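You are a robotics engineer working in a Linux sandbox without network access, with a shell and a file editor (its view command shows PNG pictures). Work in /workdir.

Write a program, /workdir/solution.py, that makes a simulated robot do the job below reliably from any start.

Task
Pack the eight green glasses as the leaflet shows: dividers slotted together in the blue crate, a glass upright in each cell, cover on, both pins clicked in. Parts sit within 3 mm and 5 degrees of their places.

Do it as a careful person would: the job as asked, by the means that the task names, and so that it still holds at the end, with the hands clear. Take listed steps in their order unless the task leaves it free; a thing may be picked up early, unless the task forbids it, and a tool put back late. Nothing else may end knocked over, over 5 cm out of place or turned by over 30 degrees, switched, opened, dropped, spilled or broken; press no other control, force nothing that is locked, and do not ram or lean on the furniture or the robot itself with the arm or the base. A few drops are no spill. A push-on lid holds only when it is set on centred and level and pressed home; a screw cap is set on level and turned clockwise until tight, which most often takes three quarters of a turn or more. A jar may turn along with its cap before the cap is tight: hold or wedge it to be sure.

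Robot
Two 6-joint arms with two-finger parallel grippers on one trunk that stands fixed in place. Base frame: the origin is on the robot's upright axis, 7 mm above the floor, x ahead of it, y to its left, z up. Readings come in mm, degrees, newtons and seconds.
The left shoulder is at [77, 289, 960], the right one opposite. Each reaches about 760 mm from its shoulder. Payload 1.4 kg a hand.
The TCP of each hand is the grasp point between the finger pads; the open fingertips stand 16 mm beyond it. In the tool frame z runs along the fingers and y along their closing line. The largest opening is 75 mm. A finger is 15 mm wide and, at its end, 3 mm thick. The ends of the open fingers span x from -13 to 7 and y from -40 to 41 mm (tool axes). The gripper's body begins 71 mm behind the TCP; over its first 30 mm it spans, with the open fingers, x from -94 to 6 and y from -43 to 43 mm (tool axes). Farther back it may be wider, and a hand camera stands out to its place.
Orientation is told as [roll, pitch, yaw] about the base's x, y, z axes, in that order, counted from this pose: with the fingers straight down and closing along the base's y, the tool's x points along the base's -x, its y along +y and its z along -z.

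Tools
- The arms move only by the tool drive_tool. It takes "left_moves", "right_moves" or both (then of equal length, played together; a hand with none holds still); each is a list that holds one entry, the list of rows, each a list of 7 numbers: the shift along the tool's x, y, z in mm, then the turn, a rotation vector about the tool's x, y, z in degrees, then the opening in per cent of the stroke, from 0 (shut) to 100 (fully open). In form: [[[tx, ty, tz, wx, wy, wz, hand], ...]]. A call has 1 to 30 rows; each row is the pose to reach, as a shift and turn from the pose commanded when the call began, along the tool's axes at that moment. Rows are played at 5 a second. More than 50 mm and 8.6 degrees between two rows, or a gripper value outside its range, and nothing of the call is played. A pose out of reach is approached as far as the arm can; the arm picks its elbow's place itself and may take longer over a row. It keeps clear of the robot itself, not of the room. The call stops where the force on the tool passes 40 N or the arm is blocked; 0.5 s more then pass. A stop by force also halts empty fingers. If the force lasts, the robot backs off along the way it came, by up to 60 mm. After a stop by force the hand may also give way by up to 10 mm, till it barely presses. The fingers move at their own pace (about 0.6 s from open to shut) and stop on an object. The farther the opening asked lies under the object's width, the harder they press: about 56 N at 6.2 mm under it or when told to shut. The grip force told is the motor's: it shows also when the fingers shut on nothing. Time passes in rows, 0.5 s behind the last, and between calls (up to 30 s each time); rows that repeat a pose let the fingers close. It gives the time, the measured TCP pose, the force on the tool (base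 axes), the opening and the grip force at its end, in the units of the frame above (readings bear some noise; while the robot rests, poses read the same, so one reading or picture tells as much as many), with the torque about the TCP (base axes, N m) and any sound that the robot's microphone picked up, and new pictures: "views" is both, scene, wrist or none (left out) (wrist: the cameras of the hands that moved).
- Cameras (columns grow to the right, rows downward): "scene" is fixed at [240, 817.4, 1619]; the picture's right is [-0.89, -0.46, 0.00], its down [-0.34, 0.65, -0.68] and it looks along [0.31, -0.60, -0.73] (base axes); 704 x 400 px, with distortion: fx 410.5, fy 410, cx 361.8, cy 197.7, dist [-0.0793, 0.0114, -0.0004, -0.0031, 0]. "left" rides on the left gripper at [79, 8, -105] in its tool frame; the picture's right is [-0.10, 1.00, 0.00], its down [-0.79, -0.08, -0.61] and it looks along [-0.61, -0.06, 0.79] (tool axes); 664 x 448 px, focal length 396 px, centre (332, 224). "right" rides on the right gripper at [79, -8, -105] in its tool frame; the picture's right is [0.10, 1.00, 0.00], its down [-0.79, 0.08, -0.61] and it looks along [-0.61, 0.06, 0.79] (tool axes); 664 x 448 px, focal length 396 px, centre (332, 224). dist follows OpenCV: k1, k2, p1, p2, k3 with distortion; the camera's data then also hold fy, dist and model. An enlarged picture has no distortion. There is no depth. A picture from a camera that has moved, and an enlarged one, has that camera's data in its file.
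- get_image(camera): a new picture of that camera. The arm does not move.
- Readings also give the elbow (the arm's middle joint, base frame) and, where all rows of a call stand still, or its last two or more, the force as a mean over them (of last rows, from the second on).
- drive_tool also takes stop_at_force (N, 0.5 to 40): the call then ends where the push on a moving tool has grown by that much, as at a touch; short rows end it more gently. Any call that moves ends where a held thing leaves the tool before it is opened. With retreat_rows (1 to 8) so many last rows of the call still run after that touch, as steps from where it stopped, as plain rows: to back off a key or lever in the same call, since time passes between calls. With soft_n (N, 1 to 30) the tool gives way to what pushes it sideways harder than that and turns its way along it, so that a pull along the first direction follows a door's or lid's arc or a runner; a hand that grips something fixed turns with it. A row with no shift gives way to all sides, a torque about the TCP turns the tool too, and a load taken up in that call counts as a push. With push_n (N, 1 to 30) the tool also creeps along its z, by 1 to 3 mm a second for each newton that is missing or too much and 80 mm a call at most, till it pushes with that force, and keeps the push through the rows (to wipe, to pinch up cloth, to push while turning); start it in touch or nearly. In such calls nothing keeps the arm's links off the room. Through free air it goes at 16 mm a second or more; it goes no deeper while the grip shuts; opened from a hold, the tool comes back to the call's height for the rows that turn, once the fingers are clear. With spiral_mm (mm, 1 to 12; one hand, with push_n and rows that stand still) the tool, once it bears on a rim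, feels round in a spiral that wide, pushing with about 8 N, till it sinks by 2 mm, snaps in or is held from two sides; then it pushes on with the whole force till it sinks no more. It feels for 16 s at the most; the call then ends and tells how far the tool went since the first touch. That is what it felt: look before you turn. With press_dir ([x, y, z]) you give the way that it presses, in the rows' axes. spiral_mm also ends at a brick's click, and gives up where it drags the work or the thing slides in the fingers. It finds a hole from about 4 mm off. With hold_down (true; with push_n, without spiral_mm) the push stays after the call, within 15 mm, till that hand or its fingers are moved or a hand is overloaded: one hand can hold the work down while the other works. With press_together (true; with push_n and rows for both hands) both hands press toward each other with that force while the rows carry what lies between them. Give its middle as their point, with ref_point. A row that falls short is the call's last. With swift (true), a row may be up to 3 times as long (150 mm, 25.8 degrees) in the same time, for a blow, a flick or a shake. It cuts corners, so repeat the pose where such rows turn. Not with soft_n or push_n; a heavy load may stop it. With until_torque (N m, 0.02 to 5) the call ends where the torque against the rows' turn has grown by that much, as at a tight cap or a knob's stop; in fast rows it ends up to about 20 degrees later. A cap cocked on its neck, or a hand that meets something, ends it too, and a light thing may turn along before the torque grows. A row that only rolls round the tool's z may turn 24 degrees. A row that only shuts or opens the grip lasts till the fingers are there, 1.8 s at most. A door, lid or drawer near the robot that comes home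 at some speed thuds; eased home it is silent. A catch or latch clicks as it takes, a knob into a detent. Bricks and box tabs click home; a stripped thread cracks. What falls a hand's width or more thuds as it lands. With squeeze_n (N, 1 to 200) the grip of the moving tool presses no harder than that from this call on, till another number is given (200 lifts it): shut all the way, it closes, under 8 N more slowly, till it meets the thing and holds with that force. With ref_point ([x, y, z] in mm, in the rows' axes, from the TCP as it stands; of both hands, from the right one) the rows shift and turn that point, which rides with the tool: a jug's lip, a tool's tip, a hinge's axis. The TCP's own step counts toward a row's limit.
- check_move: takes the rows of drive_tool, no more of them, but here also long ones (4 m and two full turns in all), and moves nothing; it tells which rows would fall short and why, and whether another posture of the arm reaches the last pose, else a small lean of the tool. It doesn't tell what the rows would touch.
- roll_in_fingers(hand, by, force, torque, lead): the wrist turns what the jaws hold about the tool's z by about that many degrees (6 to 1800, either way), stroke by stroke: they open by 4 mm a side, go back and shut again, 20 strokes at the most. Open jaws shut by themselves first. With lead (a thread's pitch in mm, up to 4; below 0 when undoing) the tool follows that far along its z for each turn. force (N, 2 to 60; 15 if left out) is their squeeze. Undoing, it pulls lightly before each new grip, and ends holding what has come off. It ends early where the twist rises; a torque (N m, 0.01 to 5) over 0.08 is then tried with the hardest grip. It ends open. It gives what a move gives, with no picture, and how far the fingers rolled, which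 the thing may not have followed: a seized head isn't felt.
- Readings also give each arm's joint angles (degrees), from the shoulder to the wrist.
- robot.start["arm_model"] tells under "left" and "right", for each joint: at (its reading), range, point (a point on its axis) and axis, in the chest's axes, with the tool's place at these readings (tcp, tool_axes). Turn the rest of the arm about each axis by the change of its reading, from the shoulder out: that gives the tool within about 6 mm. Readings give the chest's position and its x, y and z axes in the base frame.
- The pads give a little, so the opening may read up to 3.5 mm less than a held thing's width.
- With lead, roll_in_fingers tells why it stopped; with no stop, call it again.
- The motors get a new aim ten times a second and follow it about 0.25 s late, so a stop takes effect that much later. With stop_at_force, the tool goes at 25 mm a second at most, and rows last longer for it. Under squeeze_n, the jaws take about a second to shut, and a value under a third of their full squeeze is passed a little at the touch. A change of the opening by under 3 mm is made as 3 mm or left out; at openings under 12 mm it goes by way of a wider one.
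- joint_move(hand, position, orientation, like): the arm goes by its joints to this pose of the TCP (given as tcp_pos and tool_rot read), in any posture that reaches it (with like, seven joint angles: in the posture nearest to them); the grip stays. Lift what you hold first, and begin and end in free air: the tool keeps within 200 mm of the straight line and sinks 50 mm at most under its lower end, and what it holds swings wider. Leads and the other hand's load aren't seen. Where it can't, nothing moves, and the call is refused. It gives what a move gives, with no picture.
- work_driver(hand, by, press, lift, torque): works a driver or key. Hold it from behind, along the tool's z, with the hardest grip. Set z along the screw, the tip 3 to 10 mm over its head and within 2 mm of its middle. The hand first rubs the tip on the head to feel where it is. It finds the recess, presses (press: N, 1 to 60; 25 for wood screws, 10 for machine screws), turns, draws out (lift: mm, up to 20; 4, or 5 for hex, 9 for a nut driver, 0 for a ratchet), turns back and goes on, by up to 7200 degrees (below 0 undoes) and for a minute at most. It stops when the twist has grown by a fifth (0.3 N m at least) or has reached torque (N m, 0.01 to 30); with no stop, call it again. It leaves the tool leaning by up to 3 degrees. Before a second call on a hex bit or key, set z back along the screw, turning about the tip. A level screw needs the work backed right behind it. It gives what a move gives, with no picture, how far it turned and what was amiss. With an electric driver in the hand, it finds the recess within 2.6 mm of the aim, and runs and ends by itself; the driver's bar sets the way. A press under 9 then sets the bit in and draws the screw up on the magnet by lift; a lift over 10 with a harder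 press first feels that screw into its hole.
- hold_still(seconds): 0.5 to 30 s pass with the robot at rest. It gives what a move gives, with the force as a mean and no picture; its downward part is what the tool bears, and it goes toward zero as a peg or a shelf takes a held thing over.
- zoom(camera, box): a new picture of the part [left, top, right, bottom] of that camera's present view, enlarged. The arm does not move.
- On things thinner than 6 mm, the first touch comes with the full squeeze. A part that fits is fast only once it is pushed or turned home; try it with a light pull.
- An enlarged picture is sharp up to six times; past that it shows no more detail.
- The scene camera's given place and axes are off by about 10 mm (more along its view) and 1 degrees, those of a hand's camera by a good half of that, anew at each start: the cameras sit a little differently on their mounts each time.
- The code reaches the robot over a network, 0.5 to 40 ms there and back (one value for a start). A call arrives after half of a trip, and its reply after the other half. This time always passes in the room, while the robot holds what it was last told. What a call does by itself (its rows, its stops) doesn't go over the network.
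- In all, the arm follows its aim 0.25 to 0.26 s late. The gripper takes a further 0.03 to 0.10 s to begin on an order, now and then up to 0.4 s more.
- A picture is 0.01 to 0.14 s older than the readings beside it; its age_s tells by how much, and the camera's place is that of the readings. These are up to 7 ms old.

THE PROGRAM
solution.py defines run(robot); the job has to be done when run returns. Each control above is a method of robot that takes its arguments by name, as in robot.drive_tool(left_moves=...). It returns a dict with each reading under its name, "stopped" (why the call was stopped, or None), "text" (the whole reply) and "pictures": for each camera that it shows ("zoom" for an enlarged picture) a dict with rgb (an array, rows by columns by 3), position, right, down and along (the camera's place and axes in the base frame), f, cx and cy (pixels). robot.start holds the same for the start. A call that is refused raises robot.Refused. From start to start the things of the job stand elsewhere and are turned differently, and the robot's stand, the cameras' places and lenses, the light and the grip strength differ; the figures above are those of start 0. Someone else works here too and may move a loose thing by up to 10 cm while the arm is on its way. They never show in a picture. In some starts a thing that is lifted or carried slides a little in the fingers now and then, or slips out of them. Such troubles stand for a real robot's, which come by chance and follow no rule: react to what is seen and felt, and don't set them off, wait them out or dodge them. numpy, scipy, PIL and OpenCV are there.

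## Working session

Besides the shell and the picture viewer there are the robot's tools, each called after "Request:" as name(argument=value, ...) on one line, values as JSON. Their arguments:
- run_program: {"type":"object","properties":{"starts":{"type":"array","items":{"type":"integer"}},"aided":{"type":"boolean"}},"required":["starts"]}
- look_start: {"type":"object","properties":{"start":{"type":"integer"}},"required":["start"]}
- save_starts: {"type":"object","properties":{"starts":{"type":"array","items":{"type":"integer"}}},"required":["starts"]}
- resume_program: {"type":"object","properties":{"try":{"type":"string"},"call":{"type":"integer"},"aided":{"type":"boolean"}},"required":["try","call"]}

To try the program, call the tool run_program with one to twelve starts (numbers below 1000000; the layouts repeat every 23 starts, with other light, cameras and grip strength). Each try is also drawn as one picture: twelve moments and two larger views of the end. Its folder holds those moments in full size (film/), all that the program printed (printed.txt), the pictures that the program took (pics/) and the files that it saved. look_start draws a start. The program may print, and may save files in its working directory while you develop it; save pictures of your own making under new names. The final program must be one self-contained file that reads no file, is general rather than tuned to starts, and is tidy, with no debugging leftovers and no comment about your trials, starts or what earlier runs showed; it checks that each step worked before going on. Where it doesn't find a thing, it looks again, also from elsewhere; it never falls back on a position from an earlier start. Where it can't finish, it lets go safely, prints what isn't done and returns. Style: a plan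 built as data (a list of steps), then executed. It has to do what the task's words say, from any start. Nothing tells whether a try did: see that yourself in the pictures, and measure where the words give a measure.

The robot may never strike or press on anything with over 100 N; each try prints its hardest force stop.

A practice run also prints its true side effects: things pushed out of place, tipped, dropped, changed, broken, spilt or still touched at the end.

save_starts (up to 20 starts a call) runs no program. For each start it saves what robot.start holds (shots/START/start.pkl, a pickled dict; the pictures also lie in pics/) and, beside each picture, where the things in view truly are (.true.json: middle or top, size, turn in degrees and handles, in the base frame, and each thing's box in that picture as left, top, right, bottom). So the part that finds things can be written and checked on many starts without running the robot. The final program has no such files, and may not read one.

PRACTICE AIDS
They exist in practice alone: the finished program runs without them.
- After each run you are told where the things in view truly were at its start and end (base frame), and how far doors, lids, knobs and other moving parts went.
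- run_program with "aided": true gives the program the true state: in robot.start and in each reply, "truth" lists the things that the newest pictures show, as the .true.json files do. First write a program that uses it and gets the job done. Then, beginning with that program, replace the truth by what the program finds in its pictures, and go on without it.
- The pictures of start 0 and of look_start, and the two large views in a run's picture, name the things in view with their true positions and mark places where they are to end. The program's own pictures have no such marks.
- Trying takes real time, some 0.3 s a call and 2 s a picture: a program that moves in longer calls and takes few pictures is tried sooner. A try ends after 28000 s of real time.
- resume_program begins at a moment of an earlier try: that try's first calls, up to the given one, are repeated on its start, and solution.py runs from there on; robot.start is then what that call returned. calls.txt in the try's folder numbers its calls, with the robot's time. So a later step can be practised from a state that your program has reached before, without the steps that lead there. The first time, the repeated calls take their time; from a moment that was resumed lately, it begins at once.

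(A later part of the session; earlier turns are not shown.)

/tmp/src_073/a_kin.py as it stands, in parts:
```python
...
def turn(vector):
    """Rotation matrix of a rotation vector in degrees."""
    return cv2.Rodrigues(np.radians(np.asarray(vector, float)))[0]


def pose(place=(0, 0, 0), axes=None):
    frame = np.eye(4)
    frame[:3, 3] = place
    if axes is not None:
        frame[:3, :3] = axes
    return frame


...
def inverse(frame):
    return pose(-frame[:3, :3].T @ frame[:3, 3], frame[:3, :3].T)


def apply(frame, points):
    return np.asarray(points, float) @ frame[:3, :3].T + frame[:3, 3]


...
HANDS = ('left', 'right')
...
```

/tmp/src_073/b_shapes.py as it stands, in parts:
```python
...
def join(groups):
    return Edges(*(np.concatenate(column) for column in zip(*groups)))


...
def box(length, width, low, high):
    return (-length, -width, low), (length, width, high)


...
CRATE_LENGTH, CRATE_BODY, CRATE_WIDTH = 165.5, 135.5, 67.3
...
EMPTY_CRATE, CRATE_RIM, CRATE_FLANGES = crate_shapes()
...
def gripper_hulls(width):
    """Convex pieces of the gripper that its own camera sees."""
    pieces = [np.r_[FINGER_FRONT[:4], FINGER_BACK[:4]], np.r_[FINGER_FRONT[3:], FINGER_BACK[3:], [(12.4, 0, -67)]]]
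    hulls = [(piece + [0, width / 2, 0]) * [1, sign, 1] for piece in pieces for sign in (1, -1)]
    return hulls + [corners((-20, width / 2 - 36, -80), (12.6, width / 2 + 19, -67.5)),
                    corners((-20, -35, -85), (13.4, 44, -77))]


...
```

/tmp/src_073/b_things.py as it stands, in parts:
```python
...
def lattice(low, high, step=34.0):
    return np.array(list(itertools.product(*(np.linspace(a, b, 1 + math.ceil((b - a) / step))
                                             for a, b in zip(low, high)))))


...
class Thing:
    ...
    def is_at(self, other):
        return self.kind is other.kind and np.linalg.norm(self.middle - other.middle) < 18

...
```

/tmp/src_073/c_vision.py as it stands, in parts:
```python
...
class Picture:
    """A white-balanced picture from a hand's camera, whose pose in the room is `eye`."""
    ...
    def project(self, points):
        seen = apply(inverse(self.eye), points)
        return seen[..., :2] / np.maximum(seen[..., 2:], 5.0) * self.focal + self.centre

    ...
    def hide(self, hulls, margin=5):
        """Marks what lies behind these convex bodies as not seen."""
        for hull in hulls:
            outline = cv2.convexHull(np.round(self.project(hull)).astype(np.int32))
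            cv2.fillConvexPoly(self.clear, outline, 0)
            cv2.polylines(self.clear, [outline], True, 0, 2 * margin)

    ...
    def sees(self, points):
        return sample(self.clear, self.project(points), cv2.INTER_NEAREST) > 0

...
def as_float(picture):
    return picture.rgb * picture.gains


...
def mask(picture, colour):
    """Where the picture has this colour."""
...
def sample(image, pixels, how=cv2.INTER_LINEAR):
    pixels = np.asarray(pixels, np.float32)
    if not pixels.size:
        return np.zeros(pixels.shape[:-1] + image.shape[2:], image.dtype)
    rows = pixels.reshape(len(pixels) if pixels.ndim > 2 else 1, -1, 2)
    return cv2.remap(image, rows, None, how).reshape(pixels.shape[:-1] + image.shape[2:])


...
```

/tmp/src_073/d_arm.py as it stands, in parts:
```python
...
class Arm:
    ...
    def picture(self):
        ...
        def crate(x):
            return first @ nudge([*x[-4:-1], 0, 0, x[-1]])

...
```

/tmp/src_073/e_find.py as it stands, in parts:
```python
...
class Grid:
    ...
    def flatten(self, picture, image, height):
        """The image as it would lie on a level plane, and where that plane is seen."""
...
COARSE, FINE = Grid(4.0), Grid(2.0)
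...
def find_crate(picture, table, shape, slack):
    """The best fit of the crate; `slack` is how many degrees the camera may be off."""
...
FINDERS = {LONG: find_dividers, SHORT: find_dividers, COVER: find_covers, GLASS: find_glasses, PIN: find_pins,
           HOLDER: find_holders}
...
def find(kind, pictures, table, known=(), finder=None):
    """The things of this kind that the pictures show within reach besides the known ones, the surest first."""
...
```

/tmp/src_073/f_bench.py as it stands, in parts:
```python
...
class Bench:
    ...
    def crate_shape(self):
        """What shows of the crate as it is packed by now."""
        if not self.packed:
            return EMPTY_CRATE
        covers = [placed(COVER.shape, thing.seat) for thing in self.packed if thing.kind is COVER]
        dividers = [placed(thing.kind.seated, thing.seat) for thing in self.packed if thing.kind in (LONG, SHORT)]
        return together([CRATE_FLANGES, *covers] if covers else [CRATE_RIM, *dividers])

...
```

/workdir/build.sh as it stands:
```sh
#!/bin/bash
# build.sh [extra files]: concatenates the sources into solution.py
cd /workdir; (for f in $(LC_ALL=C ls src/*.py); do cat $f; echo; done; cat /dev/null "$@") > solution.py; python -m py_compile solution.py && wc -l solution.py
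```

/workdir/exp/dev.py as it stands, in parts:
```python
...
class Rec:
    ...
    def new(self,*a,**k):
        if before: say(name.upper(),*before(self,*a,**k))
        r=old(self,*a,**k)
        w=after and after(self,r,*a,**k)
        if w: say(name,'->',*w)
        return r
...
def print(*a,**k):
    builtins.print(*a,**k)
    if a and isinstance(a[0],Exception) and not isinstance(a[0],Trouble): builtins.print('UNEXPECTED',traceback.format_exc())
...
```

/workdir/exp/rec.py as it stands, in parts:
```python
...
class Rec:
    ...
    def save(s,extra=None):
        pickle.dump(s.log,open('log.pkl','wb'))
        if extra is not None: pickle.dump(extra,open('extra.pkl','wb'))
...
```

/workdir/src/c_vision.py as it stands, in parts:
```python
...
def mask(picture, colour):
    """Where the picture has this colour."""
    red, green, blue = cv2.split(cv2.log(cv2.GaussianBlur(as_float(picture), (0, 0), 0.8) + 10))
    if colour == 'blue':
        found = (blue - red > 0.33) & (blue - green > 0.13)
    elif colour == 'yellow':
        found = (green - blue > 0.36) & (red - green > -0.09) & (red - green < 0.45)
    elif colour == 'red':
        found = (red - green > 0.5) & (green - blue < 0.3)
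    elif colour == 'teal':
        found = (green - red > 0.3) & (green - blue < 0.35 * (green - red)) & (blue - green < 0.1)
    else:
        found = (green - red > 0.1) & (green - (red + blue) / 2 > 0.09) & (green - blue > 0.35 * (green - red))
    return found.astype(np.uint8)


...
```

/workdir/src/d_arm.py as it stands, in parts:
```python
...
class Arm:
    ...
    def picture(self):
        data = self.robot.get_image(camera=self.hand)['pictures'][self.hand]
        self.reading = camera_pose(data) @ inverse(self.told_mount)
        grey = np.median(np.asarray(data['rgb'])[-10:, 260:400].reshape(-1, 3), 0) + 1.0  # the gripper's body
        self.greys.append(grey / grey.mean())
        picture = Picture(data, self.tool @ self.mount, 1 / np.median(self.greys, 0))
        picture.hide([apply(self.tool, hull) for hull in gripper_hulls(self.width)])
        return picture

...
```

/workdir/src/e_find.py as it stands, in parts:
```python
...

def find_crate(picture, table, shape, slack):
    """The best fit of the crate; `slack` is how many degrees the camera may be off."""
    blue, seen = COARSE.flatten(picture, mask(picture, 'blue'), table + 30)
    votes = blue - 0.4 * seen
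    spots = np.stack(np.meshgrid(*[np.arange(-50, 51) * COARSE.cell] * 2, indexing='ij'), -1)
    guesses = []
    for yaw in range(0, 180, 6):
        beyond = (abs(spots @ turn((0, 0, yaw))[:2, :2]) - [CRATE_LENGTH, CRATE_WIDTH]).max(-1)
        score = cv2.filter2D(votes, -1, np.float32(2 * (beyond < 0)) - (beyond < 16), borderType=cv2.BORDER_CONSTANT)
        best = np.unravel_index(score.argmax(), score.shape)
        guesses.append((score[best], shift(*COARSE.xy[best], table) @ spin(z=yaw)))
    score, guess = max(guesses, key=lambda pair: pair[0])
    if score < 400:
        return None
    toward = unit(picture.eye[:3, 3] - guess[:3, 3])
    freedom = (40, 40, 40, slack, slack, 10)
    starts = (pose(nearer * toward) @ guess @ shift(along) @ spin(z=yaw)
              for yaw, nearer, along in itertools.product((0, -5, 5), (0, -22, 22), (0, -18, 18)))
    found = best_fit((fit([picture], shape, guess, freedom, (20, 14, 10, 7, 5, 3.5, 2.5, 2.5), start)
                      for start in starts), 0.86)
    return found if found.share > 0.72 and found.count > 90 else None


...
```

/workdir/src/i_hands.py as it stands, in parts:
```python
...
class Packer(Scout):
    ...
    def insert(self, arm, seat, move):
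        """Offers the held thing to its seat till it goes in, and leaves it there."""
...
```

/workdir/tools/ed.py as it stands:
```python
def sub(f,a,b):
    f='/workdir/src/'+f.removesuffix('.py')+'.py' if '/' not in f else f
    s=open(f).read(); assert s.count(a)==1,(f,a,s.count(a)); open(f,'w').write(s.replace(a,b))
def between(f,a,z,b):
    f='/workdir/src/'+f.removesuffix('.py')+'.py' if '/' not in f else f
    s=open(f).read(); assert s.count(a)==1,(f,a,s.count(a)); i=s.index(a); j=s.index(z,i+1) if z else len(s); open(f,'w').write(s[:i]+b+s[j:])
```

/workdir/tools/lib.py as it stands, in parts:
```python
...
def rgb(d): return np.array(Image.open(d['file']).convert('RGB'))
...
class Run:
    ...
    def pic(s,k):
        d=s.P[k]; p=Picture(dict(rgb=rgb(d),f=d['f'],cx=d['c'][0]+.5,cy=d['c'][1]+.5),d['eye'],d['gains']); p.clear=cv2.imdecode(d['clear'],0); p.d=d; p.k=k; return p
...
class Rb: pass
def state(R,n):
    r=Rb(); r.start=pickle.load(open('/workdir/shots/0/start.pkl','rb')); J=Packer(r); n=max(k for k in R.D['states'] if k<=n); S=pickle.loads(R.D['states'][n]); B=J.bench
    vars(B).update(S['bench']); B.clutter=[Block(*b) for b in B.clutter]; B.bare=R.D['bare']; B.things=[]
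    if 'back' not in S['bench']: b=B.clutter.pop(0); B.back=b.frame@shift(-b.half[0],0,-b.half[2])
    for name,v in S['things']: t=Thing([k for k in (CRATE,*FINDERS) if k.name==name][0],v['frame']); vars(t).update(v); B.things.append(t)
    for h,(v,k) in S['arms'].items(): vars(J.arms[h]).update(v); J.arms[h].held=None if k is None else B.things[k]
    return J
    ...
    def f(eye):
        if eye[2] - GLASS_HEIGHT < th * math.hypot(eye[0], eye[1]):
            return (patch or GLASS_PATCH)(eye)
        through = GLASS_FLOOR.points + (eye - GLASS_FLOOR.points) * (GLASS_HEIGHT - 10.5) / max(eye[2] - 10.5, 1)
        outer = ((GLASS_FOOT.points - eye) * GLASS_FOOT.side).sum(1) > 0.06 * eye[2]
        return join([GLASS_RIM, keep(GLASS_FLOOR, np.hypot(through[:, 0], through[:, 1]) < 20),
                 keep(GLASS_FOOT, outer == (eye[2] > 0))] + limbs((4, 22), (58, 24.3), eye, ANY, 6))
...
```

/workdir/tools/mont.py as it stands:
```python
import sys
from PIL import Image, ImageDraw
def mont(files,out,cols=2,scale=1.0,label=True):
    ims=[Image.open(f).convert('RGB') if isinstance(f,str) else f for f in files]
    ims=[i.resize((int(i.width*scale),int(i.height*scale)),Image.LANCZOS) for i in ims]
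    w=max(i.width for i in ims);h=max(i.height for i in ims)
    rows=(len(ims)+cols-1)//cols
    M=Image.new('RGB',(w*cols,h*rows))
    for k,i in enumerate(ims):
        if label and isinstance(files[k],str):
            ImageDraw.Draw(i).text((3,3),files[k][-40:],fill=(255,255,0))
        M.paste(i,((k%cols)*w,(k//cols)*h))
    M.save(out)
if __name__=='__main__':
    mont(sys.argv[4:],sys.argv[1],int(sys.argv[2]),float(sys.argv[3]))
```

View /workdir/view/a.png

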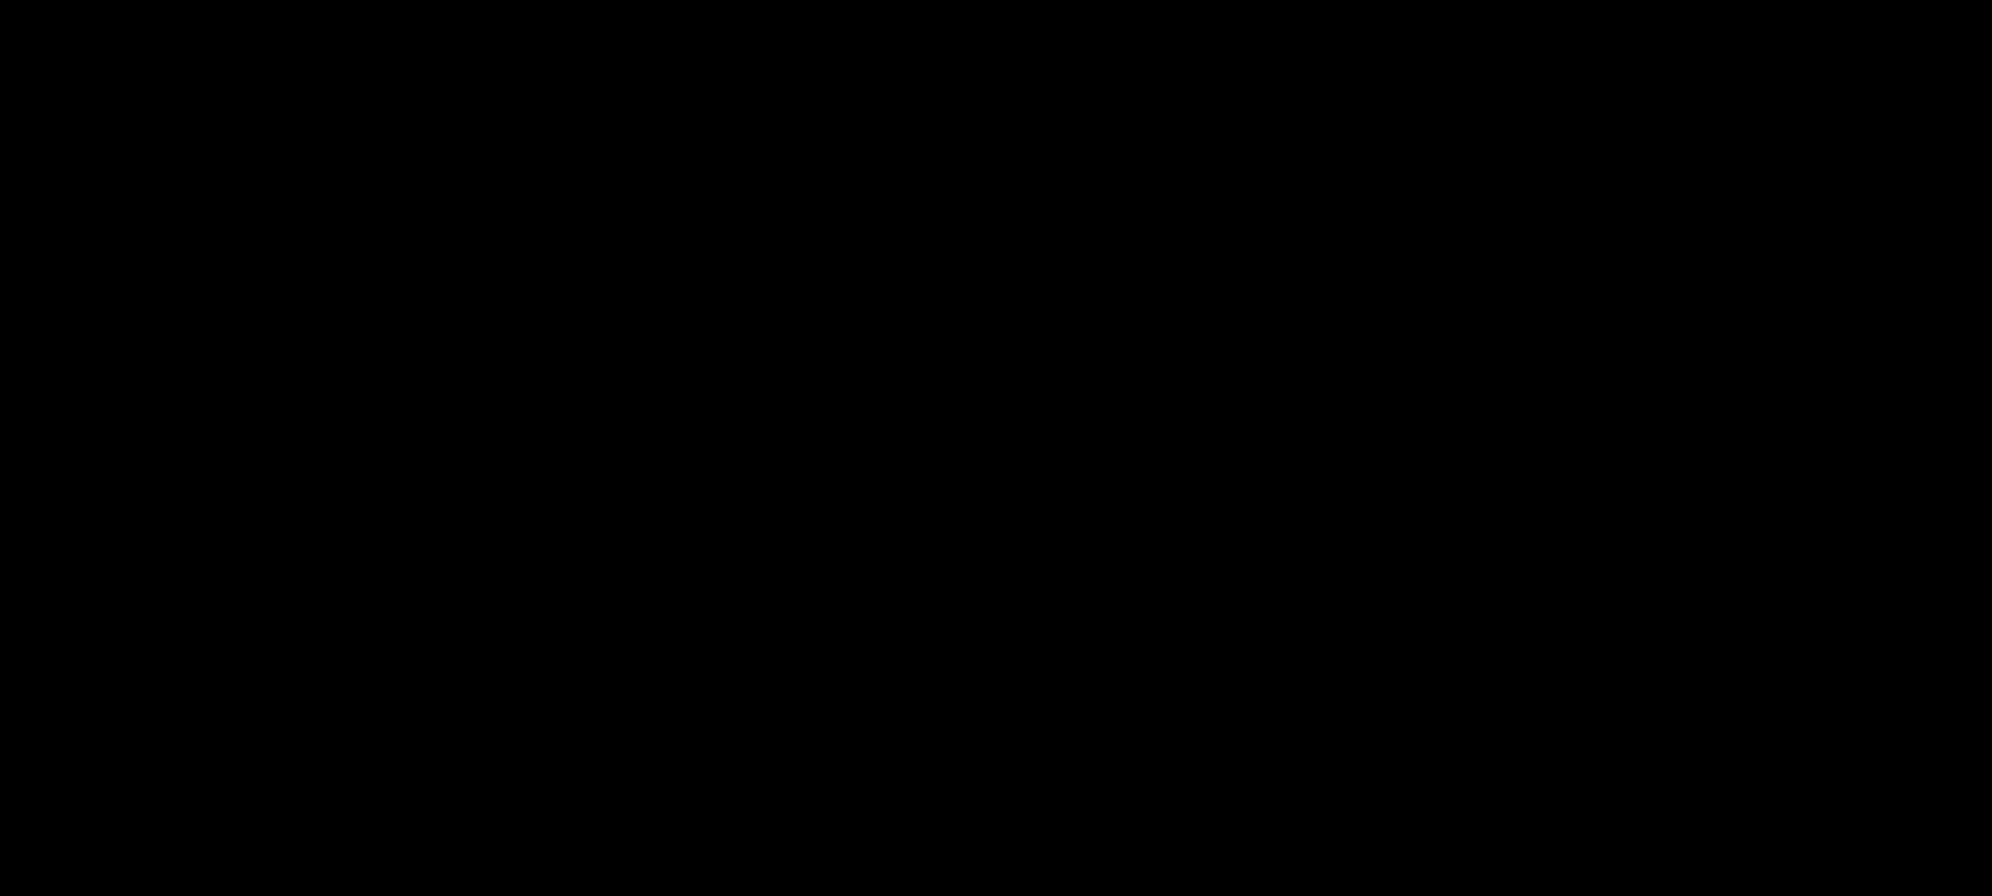

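```bash
cd /workdir && sed -n '/^class Picture/,/^def mask/p' src/c_vision.py; sed -n '/^def gripper_hulls/,/^def gripper_balls/p;/^def finger_edges/,/^def /p' src/b_shapes.py; cat > /tmp/a.py <<'E'
import sys; sys.path.insert(0,'/workdir/tools')
from lib import *
for d in sorted(glob.glob('runs/07[13]*')+glob.glob('runs/062*')+glob.glob('runs/052*')):
    R=Run(d); s=d[5:]
    for h in HANDS:
        P=[p for p in R.P if p['cam']==h]; g=lambda p:np.log([p['gains'][2]/p['gains'][0],p['gains'][2]/p['gains'][1]])
        im=np.array([rgb(p)[-40:,260:400] for p in P[:40]],float); sd=np.median(abs(np.diff(im[...,2]-im[...,0],axis=0)),axis=(0,2))
        s+='  %s %s %s %s'%(h[0],g(P[0]),g(P[15]),g(P[-1]))
    print(s)
E
python3 /tmp/a.py | sed 's/_start/:/; s/[][]//g; s/  */ /g'
```

```text
class Picture:
    """A white-balanced picture from a hand's camera, whose pose in the room is `eye`."""

    def __init__(self, data, eye, gains):
        self.rgb = np.asarray(data['rgb'])
        self.focal, self.centre = data['f'], np.array([data['cx'], data['cy']]) - 0.5
        self.eye, self.gains = eye, np.float32(gains)
        self.clear = np.zeros(self.rgb.shape[:2], np.uint8)
        self.clear[3:-3, 3:-3] = 1

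    def project(self, points):
        seen = apply(inverse(self.eye), points)
        return seen[..., :2] / np.maximum(seen[..., 2:], 5.0) * self.focal + self.centre

    def rays(self, pixels):
        flat = (np.asarray(pixels, float) - self.centre) / self.focal
        return unit(np.concatenate([flat, np.ones_like(flat[..., :1])], -1) @ self.eye[:3, :3].T)

    def hide(self, hulls, margin=5):
        """Marks what lies behind these convex bodies as not seen."""
        for hull in hulls:
            outline = cv2.convexHull(np.round(self.project(hull)).astype(np.int32))
            cv2.fillConvexPoly(self.clear, outline, 0)
            cv2.polylines(self.clear, [outline], True, 0, 2 * margin)

    def without(self, hulls):
        other = copy.copy(self)
        other.clear = self.clear.copy()
        other.hide(hulls)
        return other

    def scale(self, point):
        """Pixels to a millimetre at this point."""
        return self.focal / max(np.linalg.norm(point - self.eye[:3, 3]), 60)

    def sees(self, points):
        return sample(self.clear, self.project(points), cv2.INTER_NEAREST) > 0

    def colours(self, pixels):
        """Red, green, blue and the glasses' tint at these pixels."""
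        rgb = sample(as_float(self), pixels)
        red, green, blue = np.moveaxis(np.log(rgb + 10), -1, 0)
        return np.concatenate([rgb, 200 * np.clip(green - np.maximum(red, (red + blue) / 2), 0, 1)[..., None]], -1)


@lru_cache(maxsize=6)
def as_float(picture):
    return picture.rgb * picture.gains


@lru_cache(maxsize=40)
def mask(picture, colour):
def finger_edges(width):
    groups = [line(a, b, (0, 1, 1), BRIGHT, 0.5 if k == 0 else 1.5)
              for k, (a, b) in enumerate(zip(FINGER_FRONT[:4], FINGER_FRONT[1:5]))]
    groups += [line(a, b, (-1, -1, 1), BRIGHT, 1.5) for a, b in zip(FINGER_BACK[:4], FINGER_BACK[1:5])]
    edges = join(groups)
    return mirrored(edges._replace(points=edges.points + [0, width / 2, 0]), 1)


def gripper_hulls(width):
def gripper_hulls(width):
    """Convex pieces of the gripper that its own camera sees."""
    pieces = [np.r_[FINGER_FRONT[:4], FINGER_BACK[:4]], np.r_[FINGER_FRONT[3:], FINGER_BACK[3:], [(12.4, 0, -67)]]]
    hulls = [(piece + [0, width / 2, 0]) * [1, sign, 1] for piece in pieces for sign in (1, -1)]
    return hulls + [corners((-20, width / 2 - 36, -80), (12.6, width / 2 + 19, -67.5)),
                    corners((-20, -35, -85), (13.4, 44, -77))]


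def hand_balls():
    """The shut hand as balls (x, y, z, radius) in the tool frame, and how each moves as the hand opens."""
    balls, spread = [], []
    for z in (15, 10, 4, -4, -12, -22, -35, -50, -65):
        front, thick = (np.interp(-z, -FINGER_FRONT[1:, 2], FINGER_FRONT[1:, k]) for k in (0, 1))
        back = np.interp(-z, -FINGER_BACK[1:, 2], FINGER_BACK[1:, 0])
        for x, y, sign in itertools.product((front, (2 * front + back) / 3, back), (0, thick), (1, -1)):
            balls.append((x, sign * y, z, 0))
            spread.append((0, sign / 2, 0, 0))
    return np.r_[balls, HAND_BODY], np.r_[spread, 0 * HAND_BODY]


HAND_BODY = np.array([(-88, y, -70, 17) for y in (-28, 0, 28)] + [(x, y, -82, 15) for x in (-42, 0) for y in (-32, 0, 32)]
                     + [(92, 0, -120, 26), (50, 0, -135, 15), (-44, 0, -125, 32), (-44, 0, -166, 36)], float)
SHUT_HAND, HAND_SPREAD = hand_balls()


def gripper_balls(widths):
052:104 l 0.09 0.07 0.14 0.1 0.15 0.12 r 0.12 0.1 0.14 0.11 0.15 0.12
052:112 l 0.02 0.04 0.03 0.04 0.05 0.06 r 0.21 0.12 0.19 0.12 0.2 0.12
052:113 l 0.07 0.05 0.08 0.06 0.09 0.07 r 0.1 0.06 0.12 0.08 0.12 0.08
052:114 l -0.01 0. 0.01 0. 0.02 0.01 r 0.02 0.19 0.04 0.02 0.05 0.02
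052:115 l 0.04 0.06 0.04 0.07 0.05 0.07 r -0.06 0. -0.04 0.01 -0.03 0.04
052:116 l 0.01 0.02 0.01 0.02 0.02 0.03 r 0.06 0.04 0.06 0.04 0.07 0.05
052:117 l 0.02 0. 0.02 0. 0.02 0. r 0.07 0.04 0.08 0.04 0.1 0.06
052:118 l -0.82 -0.24 -0.89 -0.26 -0.96 -0.26 r 0.09 0.06 0.08 0.06 0.07 0.06
052:119 l -0.29 -0.09 -0.06 0.01 -0.06 0. r 0.04 0.27 0.06 0.06 0.07 0.07
052:120 l 0.09 0.09 0.2 0.13 0.23 0.14 r 0.11 0.1 0.15 0.11 0.19 0.15
052:121 l 0.01 0.03 0.04 0.04 0.05 0.05 r 0.12 0.08 0.04 0.03 0.06 0.05
052:122 l 0.03 0.04 0.03 0.04 0.03 0.04 r -0.08 -0.01 -0.08 0. -0.08 0.01
062:123 l 0.01 0.02 0.07 0.05 0.11 0.07 r 0.04 0.04 0.04 0.04 0.04 0.04
062:124 l 0.1 0.07 0.11 0.07 0.1 0.07 r 0.1 0.08 0.09 0.07 0.09 0.07
062:125 l 0.07 0.04 0.09 0.05 0.09 0.05 r 0.13 0.07 0.14 0.07 0.22 0.12
062:126 l 0. 0.02 0.08 0.07 0.08 0.06 r 0.2 0.12 0.16 0.11 0.2 0.13
062:127 l -0.1 -0.07 -0.09 -0.05 -0.09 -0.05 r 0.02 0.02 -0.03 -0. -0.05 -0.02
062:128 l -0.02 0.01 -0.01 0.01 -0.01 0.01 r -0.47 0.08 0.13 0.11 0.15 0.12
062:129 l 0.16 0.1 0.16 0.1 0.2 0.13 r 0.07 0.05 0.08 0.07 0.12 0.09
062:130 l 0. 0.02 0.01 0.03 0.01 0.04 r -0.05 -0.01 -0.05 -0.01 -0.05 -0.02
062:131 l -0.13 -0.06 -0.09 -0.03 -0.06 -0.01 r -0.01 0.01 -0.01 -0.01 -0.01 -0.01
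062:132 l 0.09 0.06 0.14 0.09 0.15 0.09 r 0.12 0.07 0.12 0.08 0.12 0.08
062:133 l 0.04 0.04 0.05 0.05 0.08 0.07 r 0.09 0.06 0.15 0.1 0.14 0.1 
062:134 l -0.21 -0.07 0.22 0.11 0.24 0.11 r 0.14 0.11 0.16 0.11 0.18 0.13
071:135 l -0.13 -0.06 -0.1 -0.04 -0.09 -0.03 r 0.05 0.03 0.05 0.02 0.06 0.03
071:136 l 0.03 0.05 0.02 0.05 0.02 0.04 r 0.1 0.04 0.12 0.06 0.12 0.06
071:137 l 0.13 0.09 0.12 0.09 0.12 0.08 r 0.07 0.08 0.06 0.08 0.07 0.09
071:138 l 0.02 0.03 0.08 0.07 0.07 0.05 r 0.01 0.03 0.02 0.03 0.04 0.05
071:139 l 0.13 0.09 0.02 0.04 0.02 0.03 r 0.07 0.03 0.08 0.05 0.1 0.06
071:140 l 0.08 0.06 0.09 0.07 0.1 0.07 r 0.05 0.04 0.06 0.05 0.08 0.06
071:141 l 0.07 0.07 0.07 0.07 0.13 0.09 r -0.07 0.03 -0.07 0.03 -0.06 0.05
071:142 l 0.03 0.03 0.04 0.03 0.03 0.03 r 0.03 0.2 0.05 0.06 0.05 0.06
071:143 l 0.12 0.08 0.12 0.08 0.11 0.07 r 0.1 0.07 0.1 0.06 0.1 0.06
071:144 l -0.03 0. -0. 0. 0.03 0.03 r 0.1 0.07 0.09 0.06 0.15 0.09
071:145 l 0.1 0.05 0.13 0.07 0.13 0.07 r 0.1 0.06 0.12 0.07 0.13 0.08
071:146 l 0.05 0.03 0.14 0.07 0.17 0.09 r 0.13 0.07 0.15 0.08 0.19 0.1 
073:143 l 0.12 0.08 0.13 0.08 0.11 0.07 r 0.1 0.07 0.1 0.07 0.1 0.06
073:147 l 0.03 0.04 -0.01 0.01 -0.01 0.02 r 0.02 0.02 0.03 0.03 0.03 0.03
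073:148 l 0.05 0.04 0.06 0.04 0.11 0.08 r 0.01 0.03 0.01 0.03 0.02 0.05
073:149 l 0.03 0.01 0.05 0.02 0.05 0.02 r 0.09 0.05 0.1 0.07 0.12 0.08
073:150 l 0.03 0.04 0.08 0.06 0.09 0.06 r -0.01 0.01 -0. 0.02 0.02 0.04
073:151 l -0.07 -0.02 -0.06 -0.01 -0.06 -0.01 r -0.01 0.03 -0.03 0.01 -0.01 0.01
073:152 l 0.1 0.05 0.14 0.07 0.15 0.08 r 0.05 0.02 0.1 0.05 0.1 0.06
073:153 l 0.12 0.11 0.17 0.13 0.18 0.13 r 0.07 0.07 0.06 0.06 0.06 0.06
073:154 l 0.07 0.04 0.08 0.05 0.08 0.06 r 0.08 0.08 0.07 0.08 0.06 0.06
073:155 l -0.02 0. -0.01 0. -0. 0.01 r -0.05 -0.02 -0.01 0.03 0.01 0.03
073:156 l 0.08 0.03 0.11 0.06 0.1 0.05 r -0.02 -0.01 0.04 0.02 0.05 0.03
073:157 l -0.29 -0.11 -0.01 0.01 0.09 0.06 r 0.1 0.05 0.11 0.05 0.13 0.07
```

```bash
cd /workdir && cat > /tmp/a.py <<'E'
import sys; sys.path.insert(0,'/workdir/tools')
from lib import *
ims=[]
for run,k in (('052_start118',0),('052_start118',45),('073_start157',0),('062_start134',0),('052_start119',0),('062_start128',11)):
    R=Run('runs/'+run); ims.append(Image.fromarray(rgb(R.P[k])).resize((498,336)))
W=Image.new('RGB',(498*3,336*2))
for i,m in enumerate(ims): W.paste(m,(498*(i%3),336*(i//3)))
W.save('view/a.png')
E
python3 /tmp/a.py
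```

```text
(no output)
```

View /workdir/view/a.png

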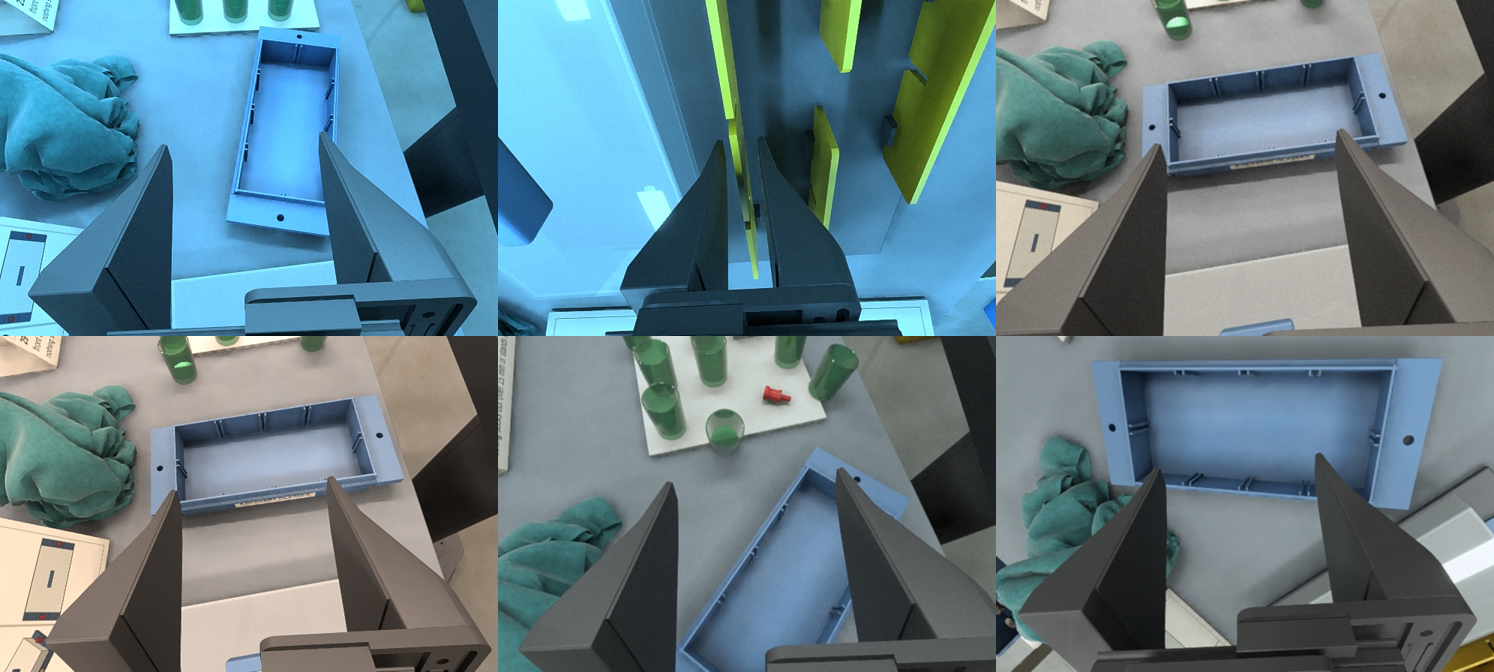

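```bash
cd /workdir && cat > /tmp/a.py <<'E'
import sys; sys.path.insert(0,'/workdir/tools')
from lib import *
from multiprocessing import Pool
def score(picture,table=740.):
    blue, seen = COARSE.flatten(picture, mask(picture, 'blue'), table + 30)
    votes = blue - 0.4 * seen
    spots = np.stack(np.meshgrid(*[np.arange(-50, 51) * COARSE.cell] * 2, indexing='ij'), -1); S=[]
    for yaw in range(0, 180, 6):
        beyond = (abs(spots @ turn((0, 0, yaw))[:2, :2]) - [CRATE_LENGTH, CRATE_WIDTH]).max(-1)
        S.append(cv2.filter2D(votes, -1, np.float32(2 * (beyond < 0)) - (beyond < 16), borderType=cv2.BORDER_CONSTANT).max())
    return max(S)
def one(d):
    R=Run(d); out=[]
    for h in HANDS:
        K=[k for k,p in enumerate(R.P) if p['cam']==h][:60]; g=lambda x:np.log([x[2]/x[0],x[2]/x[1]]); G=[]
        for k in K:
            p=R.pic(k); px=p.rgb[-130:,100:-100][p.clear[-130:,100:-100]==0]+1.0
            G.append(np.median(px/px.mean(1,keepdims=True),0))
        new=lambda n:1/np.median(G[:n+1],0); old=lambda n:R.P[K[n]]['gains']
        p=R.pic(K[0]); a=score(p); p=R.pic(K[0]); p.gains=np.float32(new(0)); b=score(p); n=len(K)-1
        out.append((d[5:]+h[0],np.r_[g(new(0))-g(new(n)),g(new(16))-g(old(16)),g(new(n))-g(old(n)),a,b]))
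    return out
with Pool(2) as p: O=sum(p.map(one,sorted(glob.glob('runs/07[13]*')+glob.glob('runs/062*')+glob.glob('runs/052*')+glob.glob('runs/049*'))),[])
A=np.array([o[1] for o in O]); np.set_printoptions(precision=3)
print(np.percentile(A,[0,5,25,50,75,95,100],axis=0))
for n,a in O:
    if abs(a[2:6]).max()>.05 or a[6:].min()<1200: print(n,a)
E
python3 /tmp/a.py
```

```text
[[  -0.065   -0.04    -0.022   -0.031   -0.055   -0.036  143.575  138.338]
 [  -0.035   -0.023   -0.016   -0.017   -0.041   -0.026  188.991  539.62 ]
 [  -0.02    -0.016   -0.005   -0.005   -0.017   -0.01  1141.987 1312.165]
 [  -0.012   -0.009   -0.001    0.      -0.006   -0.004 1527.809 1569.221]
 [  -0.003   -0.006    0.004    0.004    0.002    0.002 1717.718 1721.216]
 [   0.004    0.       0.031    0.013    0.01     0.01  1828.922 1824.235]
 [   0.024    0.018    0.079    0.03     0.083    0.017 1901.087 1900.803]]
049_start100l [  -0.024   -0.021   -0.009   -0.003   -0.023   -0.009 1175.981 1163.82 ]
049_start102l [  -0.026   -0.018   -0.003    0.001   -0.055   -0.032 1380.199 1381.493]
049_start103l [  -0.019   -0.015    0.001    0.002    0.004    0.005 1032.096 1148.873]
049_start104l [  -0.011   -0.009   -0.001   -0.01    -0.023   -0.016 1073.74  1648.584]
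049_start105l [ -0.016  -0.01   -0.007  -0.005  -0.022  -0.017 608.474 599.95 ]
049_start106l [ -0.019  -0.017  -0.001   0.002  -0.021  -0.013 754.82  687.841]
049_start107l [ -0.003  -0.007   0.      0.001  -0.005  -0.009 589.063 589.063]
049_start108l [ -0.03   -0.02   -0.019  -0.005  -0.054  -0.025 978.859 978.469]
049_start109l [  -0.011   -0.009    0.009    0.006   -0.011   -0.003 1162.097 1262.567]
049_start110l [ -0.019  -0.016  -0.006   0.     -0.021  -0.009 892.416 901.057]
052_start104l [  -0.011   -0.01     0.003   -0.002   -0.018   -0.016 1073.74  1648.584]
052_start114l [  -0.015   -0.015    0.008   -0.003   -0.008   -0.006  621.987 1196.819]
052_start118l [  0.02    0.001   0.033   0.013   0.083   0.014 189.531 138.338]
052_start119l [ -0.065  -0.04    0.023   0.002  -0.004  -0.002 144.35  496.053]
052_start120l [  -0.039   -0.024    0.015   -0.008    0.006    0.004 1057.223 1528.141]
052_start120r [  -0.016   -0.014   -0.016   -0.008   -0.05    -0.036 1545.457 1545.762]
052_start122l [  -0.01    -0.006    0.001    0.003   -0.003    0.001 1142.239 1115.007]
062_start123l [ -0.057  -0.033   0.042   0.014   0.005   0.002 178.737 671.848]
062_start125r [  -0.008   -0.009   -0.008    0.001   -0.055   -0.026 1780.972 1780.62 ]
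062_start126l [  -0.019   -0.013   -0.001   -0.017   -0.003   -0.008  342.294 1193.736]
062_start128l [ -0.006  -0.007  -0.003   0.002  -0.002   0.001 518.368 517.009]
062_start128r [  -0.017   -0.012   -0.003   -0.013   -0.008   -0.008  144.675 1366.577]
062_start130l [ -0.003  -0.006   0.005   0.008   0.002  -0.    438.374 437.851]
062_start131l [ -0.06   -0.037   0.037   0.015   0.003  -0.001 145.65  145.65 ]
062_start132l [  -0.014   -0.016   -0.006   -0.014   -0.024   -0.016 1187.625 1640.438]
062_start133l [ -0.02   -0.016   0.004   0.004  -0.033  -0.023 930.07  975.869]
062_start134l [  -0.018   -0.012   -0.015   -0.013   -0.045   -0.031  143.575 1568.808]
071_start141l [  -0.021   -0.016    0.042    0.016   -0.002   -0.002  893.028 1334.702]
071_start142l [ -0.01   -0.009   0.001   0.      0.004   0.005 814.732 804.499]
071_start145l [  -0.027   -0.019   -0.003   -0.      -0.006   -0.    1123.727 1146.324]
071_start146l [ -0.065  -0.037   0.035   0.019   0.002   0.001 204.287 907.233]
073_start149l [  -0.008   -0.008   -0.007   -0.003   -0.006   -0.001 1141.229 1216.261]
073_start150l [  -0.02    -0.012   -0.004   -0.007   -0.016   -0.01  1148.734 1537.26 ]
073_start151l [ -0.007  -0.009  -0.002  -0.004  -0.008  -0.01  527.993 504.877]
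073_start152l [  -0.038   -0.025   -0.019   -0.007   -0.023   -0.01  1219.779 1151.05 ]
073_start153l [ -0.001  -0.003  -0.018  -0.029  -0.038  -0.03  622.922 623.297]
073_start154l [ -0.02   -0.016   0.      0.001  -0.      0.001 898.446 872.987]
073_start156l [  -0.028   -0.016   -0.002    0.001   -0.017   -0.009 1112.104 1109.548]
073_start157l [ -0.031  -0.016   0.079   0.03    0.037   0.017 145.675 540.811]
```

```bash
cd /workdir && grep -n "'blue'\|kind.colour" src/*.py | cut -c1-170; cat > /tmp/b.py <<'E'
import sys; sys.path.insert(0,'/workdir/tools')
from lib import *
from multiprocessing import Pool
def one(d):
    R=Run(d); out=[]
    for h in HANDS:
        K=[k for k,p in enumerate(R.P) if p['cam']==h][:17]; G=[]
        for i,k in enumerate(K):
            p=R.pic(k); px=p.rgb[-130:,100:-100][p.clear[-130:,100:-100]==0]+1.0
            G.append(np.median(px/px.mean(1,keepdims=True),0)); p.gains=np.float32(1/np.median(G,0))
            c=[t for t in p.d['truth'] or [] if 'blue glass' in t['name']]
            if not c or i not in(0,3,6,9): continue
            C=pose((*c[0]['centre'][:2],c[0]['foot_top_z'][0]+4),turn((0,0,c[0]['yaw'])))
            r,g,b=cv2.split(cv2.log(cv2.GaussianBlur(as_float(p),(0,0),.8)+10)); T=np.dstack([b-r,b-g])
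            X=apply(C,lattice(*box(120,35,30,30),5)); X=X[p.sees(X)]
            if len(X)<200: continue
            v=sample(T,p.project(X)); t=T[p.clear>0]
            Y=apply(C,lattice(*box(150,125,0,0),5)); Y=Y[(abs(apply(inverse(C),Y)[:,1])>105)&p.sees(Y)]; w=sample(T,p.project(Y))
            out.append((d[5:]+h[0]+str(i),np.r_[np.percentile(v,30,axis=0),np.percentile(w,60,axis=0)]))
    return out
with Pool(2) as p: O=sum(p.map(one,sorted(glob.glob('runs/07[13]*')+glob.glob('runs/062*')+glob.glob('runs/052*')+glob.glob('runs/049*'))),[])
A=np.array([o[1] for o in O]); np.set_printoptions(precision=3)
print(np.percentile(A,[0,1,5,25,50,75,95,99,100],axis=0))
for n,a in O:
    if a[0]<.33 or a[1]<.13: print(n,a)
E
python3 /tmp/b.py
```

```text
src/b_things.py:110:              box(HANDLE_LENGTH, 7, COVER_HEIGHT, HANDLE_TOP)], 'blue',
src/b_things.py:120:CRATE = Kind('crate', 1, EMPTY_CRATE, [box(CRATE_BODY, CRATE_WIDTH, 0, FLOOR), *EMPTY_CRATE.blocks], 'blue',
src/c_vision.py:61:    if colour == 'blue':
src/e_find.py:46:    blue, seen = COARSE.flatten(picture, mask(picture, 'blue'), table + 30)
src/e_find.py:95:    cells = footprint(picture, mask(picture, 'blue'), table + BOARD + np.array([47, 53, 59]))
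src/e_find.py:207:    patch = cv2.morphologyEx(mask(picture, kind.colour) * picture.clear, cv2.MORPH_OPEN, np.ones((3, 3)))
src/f_bench.py:239:                crate, seen = COARSE.flatten(picture, mask(picture, 'blue'), self.table)
[[0.091 0.01  0.006 0.001]
 [0.28  0.105 0.017 0.019]
 [0.35  0.18  0.069 0.03 ]
 [0.411 0.208 0.086 0.039]
 [0.449 0.224 0.093 0.044]
 [0.48  0.235 0.101 0.05 ]
 [0.513 0.25  0.191 0.101]
 [0.528 0.257 0.658 0.324]
 [0.54  0.268 0.677 0.336]]
049_start106l0 [0.311 0.165 0.078 0.033]
049_start106l3 [0.325 0.176 0.084 0.039]
052_start118l0 [0.136 0.032 0.007 0.018]
052_start118l3 [0.288 0.128 0.007 0.019]
052_start118l6 [0.16  0.036 0.006 0.017]
052_start118l9 [0.125 0.01  0.011 0.02 ]
052_start119l0 [0.321 0.163 0.015 0.003]
062_start123l0 [0.322 0.169 0.048 0.019]
062_start127l3 [0.313 0.135 0.064 0.025]
062_start128l3 [0.285 0.016 0.502 0.249]
062_start131l0 [0.266 0.136 0.018 0.001]
071_start136l0 [0.326 0.168 0.074 0.034]
073_start151l3 [0.091 0.034 0.502 0.248]
073_start157l0 [0.299 0.164 0.062 0.032]
073_start157l3 [0.319 0.173 0.062 0.031]
```

```bash
cd /workdir && cat > /tmp/e.py <<'E'
import sys; sys.path.insert(0,'/workdir/tools')
from ed import *
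sub('c_vision','''    elif colour == 'yellow':
''','''    elif colour == 'pale blue':
        found = (blue - red > 0.18) & (blue > green)
    elif colour == 'yellow':
''')
sub('e_find','''def find_crate(picture, table, shape, slack):
    """The best fit of the crate; `slack` is how many degrees the camera may be off."""
    blue, seen = COARSE.flatten(picture, mask(picture, 'blue'), table + 30)
''','''def find_crate(picture, table, shape, slack):
    """The best fit of the crate, which is pale in glare; `slack` is how many degrees the camera may be off."""
    return fit_crate(picture, 'blue', table, shape, slack) or fit_crate(picture, 'pale blue', table, shape, slack)


def fit_crate(picture, colour, table, shape, slack):
    blue, seen = COARSE.flatten(picture, mask(picture, colour), table + 30)
''')
between('d_arm','''        grey = np.median(np.asarray(data['rgb'])''','''        return picture

    def find_fingers''','''        picture = Picture(data, self.tool @ self.mount, 1)
        picture.hide([apply(self.tool, hull) for hull in gripper_hulls(self.width)])
        grey = picture.rgb[-130:, 100:-100][picture.clear[-130:, 100:-100] == 0] + 1.0  # the gripper
        self.greys.append(np.median(grey / grey.mean(1, keepdims=True), 0))
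        picture.gains = np.float32(1 / np.median(self.greys, 0))
''')
E
python3 /tmp/e.py; cat > /tmp/b.py <<'E'
import sys; sys.path.insert(0,'/workdir/tools')
from lib import *
from multiprocessing import Pool
def one(d):
    R=Run(d); s=d[5:]
    for h in HANDS:
        K=[k for k,p in enumerate(R.P) if p['cam']==h][:10]; G=[]; s+=' '
        for i,k in enumerate(K):
            p=R.pic(k); px=p.rgb[-130:,100:-100][p.clear[-130:,100:-100]==0]+1.0
            G.append(np.median(px/px.mean(1,keepdims=True),0)); p.gains=np.float32(1/np.median(G,0))
            c=[t for t in p.d['truth'] or [] if 'blue glass' in t['name']]
            a=fit_crate(p,'blue',740.,EMPTY_CRATE,6); b=a or fit_crate(p,'pale blue',740.,EMPTY_CRATE,6)
            s+='!' if b and (not c or np.linalg.norm(b.frame[:2,3]-c[0]['centre'][:2])>70) else '.' if a else 'p' if b else 'X'
    return s
with Pool(2) as p: print(' | '.join(s for s in p.map(one,sorted(glob.glob('runs/07[13]*')+glob.glob('runs/062*')+glob.glob('runs/052*')+glob.glob('runs/049*'))) if s.count('.')<20))
E
time python3 /tmp/b.py
```

```text
049_start101 .X........ .......... | 049_start103 ..X....... .......... | 049_start105 p......... .......... | 049_start107 XX........ .......... | 049_start110 ..p....... .......... | 052_start118 pp..p.p..p .......... | 052_start119 ..X....... .......... | 052_start120 .X........ .......... | 062_start128 ..pX!..... .......... | 062_start130 XX........ .......... | 062_start131 ppX....... .......... | 073_start149 ..X....... .......... | 073_start151 ..X....... .......... | 073_start153 XX........ .......... | 073_start154 p......... .......... | 073_start157 p....XXp.. ..........
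real	2m23.701s
user	4m34.216s
sys	0m1.279s
```

```bash
cd /workdir && cat > /tmp/b.py <<'E'
import sys; sys.path.insert(0,'/workdir/tools')
from lib import *
R=Run('runs/062_start128')
for k in (2,3,4,5):
    p=R.pic(k); print(k,[t['centre'] for t in p.d['truth'] if 'blue glass' in t['name']],[(f.frame[:3,3],round(f.share,2)) if f else None for f in (fit_crate(p,c,740.,EMPTY_CRATE,6) for c in('blue','pale blue'))])
# false finds with the packed shapes, in later pictures
from multiprocessing import Pool
def one(d):
    R=Run(d); s=''
    for k in range(40,len(R.P),9):
        p=R.pic(k)
        if p.d['held'] or p.d['n']<min(R.D['states']): continue
        B=state(R,p.d['n']).bench; sh=B.crate_shape()
        a=fit_crate(p,'blue',B.table,sh,6); b=a or fit_crate(p,'pale blue',B.table,sh,6)
        s+=('!' if a else '?')+str(k) if b and np.linalg.norm(b.frame[:2,3]-B.crate.frame[:2,3])>12 else '.' if a else 'p' if b else 'x'
    return d[5:]+' '+s
with Pool(2) as p: print('\n'.join(p.map(one,sorted(glob.glob('runs/073*')+['runs/052_start118','runs/052_start120','runs/062_start134']))))
E
time python3 /tmp/b.py
```

```text
2 [[484.0, 236.0, 754.0]] [None, (array([432.15, 249.83, 689.  ]), 0.97)]
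3 [[484.0, 236.0, 754.0]] [None, None]
4 [[484.0, 236.0, 754.0]] [(array([413.5 , 229.75, 712.5 ]), 0.98), None]
5 [[484.0, 236.0, 754.0]] [(array([481.78, 224.13, 725.15]), 0.94), (array([481.78, 224.13, 725.15]), 0.94)]
052_start118 xxxpxxxxxx
052_start120 xxxxxpxpxxxx
062_start134 .xxxxxxx
073_start143 xxxpxxxx
073_start147 .xxxx.xxpxxxxx
073_start148 xxxxpx
073_start149 xxxxxxx
073_start150 xx.xxxxx
073_start151 xpxxxxxx
073_start152 pxxxxpxx
073_start153 ..x
073_start154 xxxxppxx
073_start155 ..ppxxxxxx
073_start156 .xxxxxx
073_start157 .pxxxxpxxxxpxx
real	0m28.581s
user	0m51.388s
sys	0m0.367s
```

```bash
cd /workdir && cat > /tmp/b.py <<'E'
import sys; sys.path.insert(0,'/workdir/tools')
from lib import *
from multiprocessing import Pool
def one(d):
    R=Run(d); n=min(R.D['states']); B=state(R,n).bench
    K=[k for k,p in enumerate(R.P) if p['n']<=n]; G={h:[] for h in HANDS}; old=[]; new=[]
    for k in K:
        p=R.pic(k); px=p.rgb[-130:,100:-100][p.clear[-130:,100:-100]==0]+1.0
        g=G[p.d['cam']]; g.append(np.median(px/px.mean(1,keepdims=True),0))
        if p.d['width']<10: p.gains=np.float32(1/np.median(g,0)); new.append(p); old.append(R.pic(k))
    res=[]
    for P in (old,new):
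        things=[B.crate]; c=[]
        for kind in FINDERS:
            f=find(kind,P[:12],B.table,things)[:kind.count]; things+=f; c.append('%d/%d'%(sum(any(t.is_at(u) for u in B.things) for t in f),len(f)))
        res.append(c)
    return (d[5:],res) if res[0]!=res[1] else None
with Pool(2) as p:
    for o in p.map(one,sorted(glob.glob('runs/07[13]*')+glob.glob('runs/062*')+glob.glob('runs/052*')+glob.glob('runs/049*'))):
        if o: print(o)
E
time python3 /tmp/b.py; sed -n '/^def find_cover/,/^def /p' src/e_find.py
```

```text
def find_covers(kind, picture, table, rolls=(0,), pitches=(0,)):
    cells = footprint(picture, mask(picture, 'blue'), table + BOARD + np.array([47, 53, 59]))
    turns = [spin(z=yaw) for yaw in (0, -5, 5)] + [spin(y=pitch) @ spin(x=roll) for pitch in pitches for roll in rolls][1:]
    for middle, yaw, length, width in patches(cells, 60):
        if 45 < length < 100 and width < 36:
            handle = shift(*middle, table + BOARD + 53) @ spin(z=yaw)
            found = best_fit((fit([picture], placed(kind.shape, shift(z=-53)), handle @ off, (8, 8, 6, 4, 3, 6),
                                  (16, 11, 7, 4, 2.5)) for off in turns), 0.8)
            yield found._replace(frame=found.frame @ shift(z=-53))


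def find_glasses(kind, picture, table):
real	4m40.037s
user	8m34.703s
sys	0m24.340s
```

```bash
cd /workdir && ./build.sh exp/dev.py
```

```text
2522 solution.py
```

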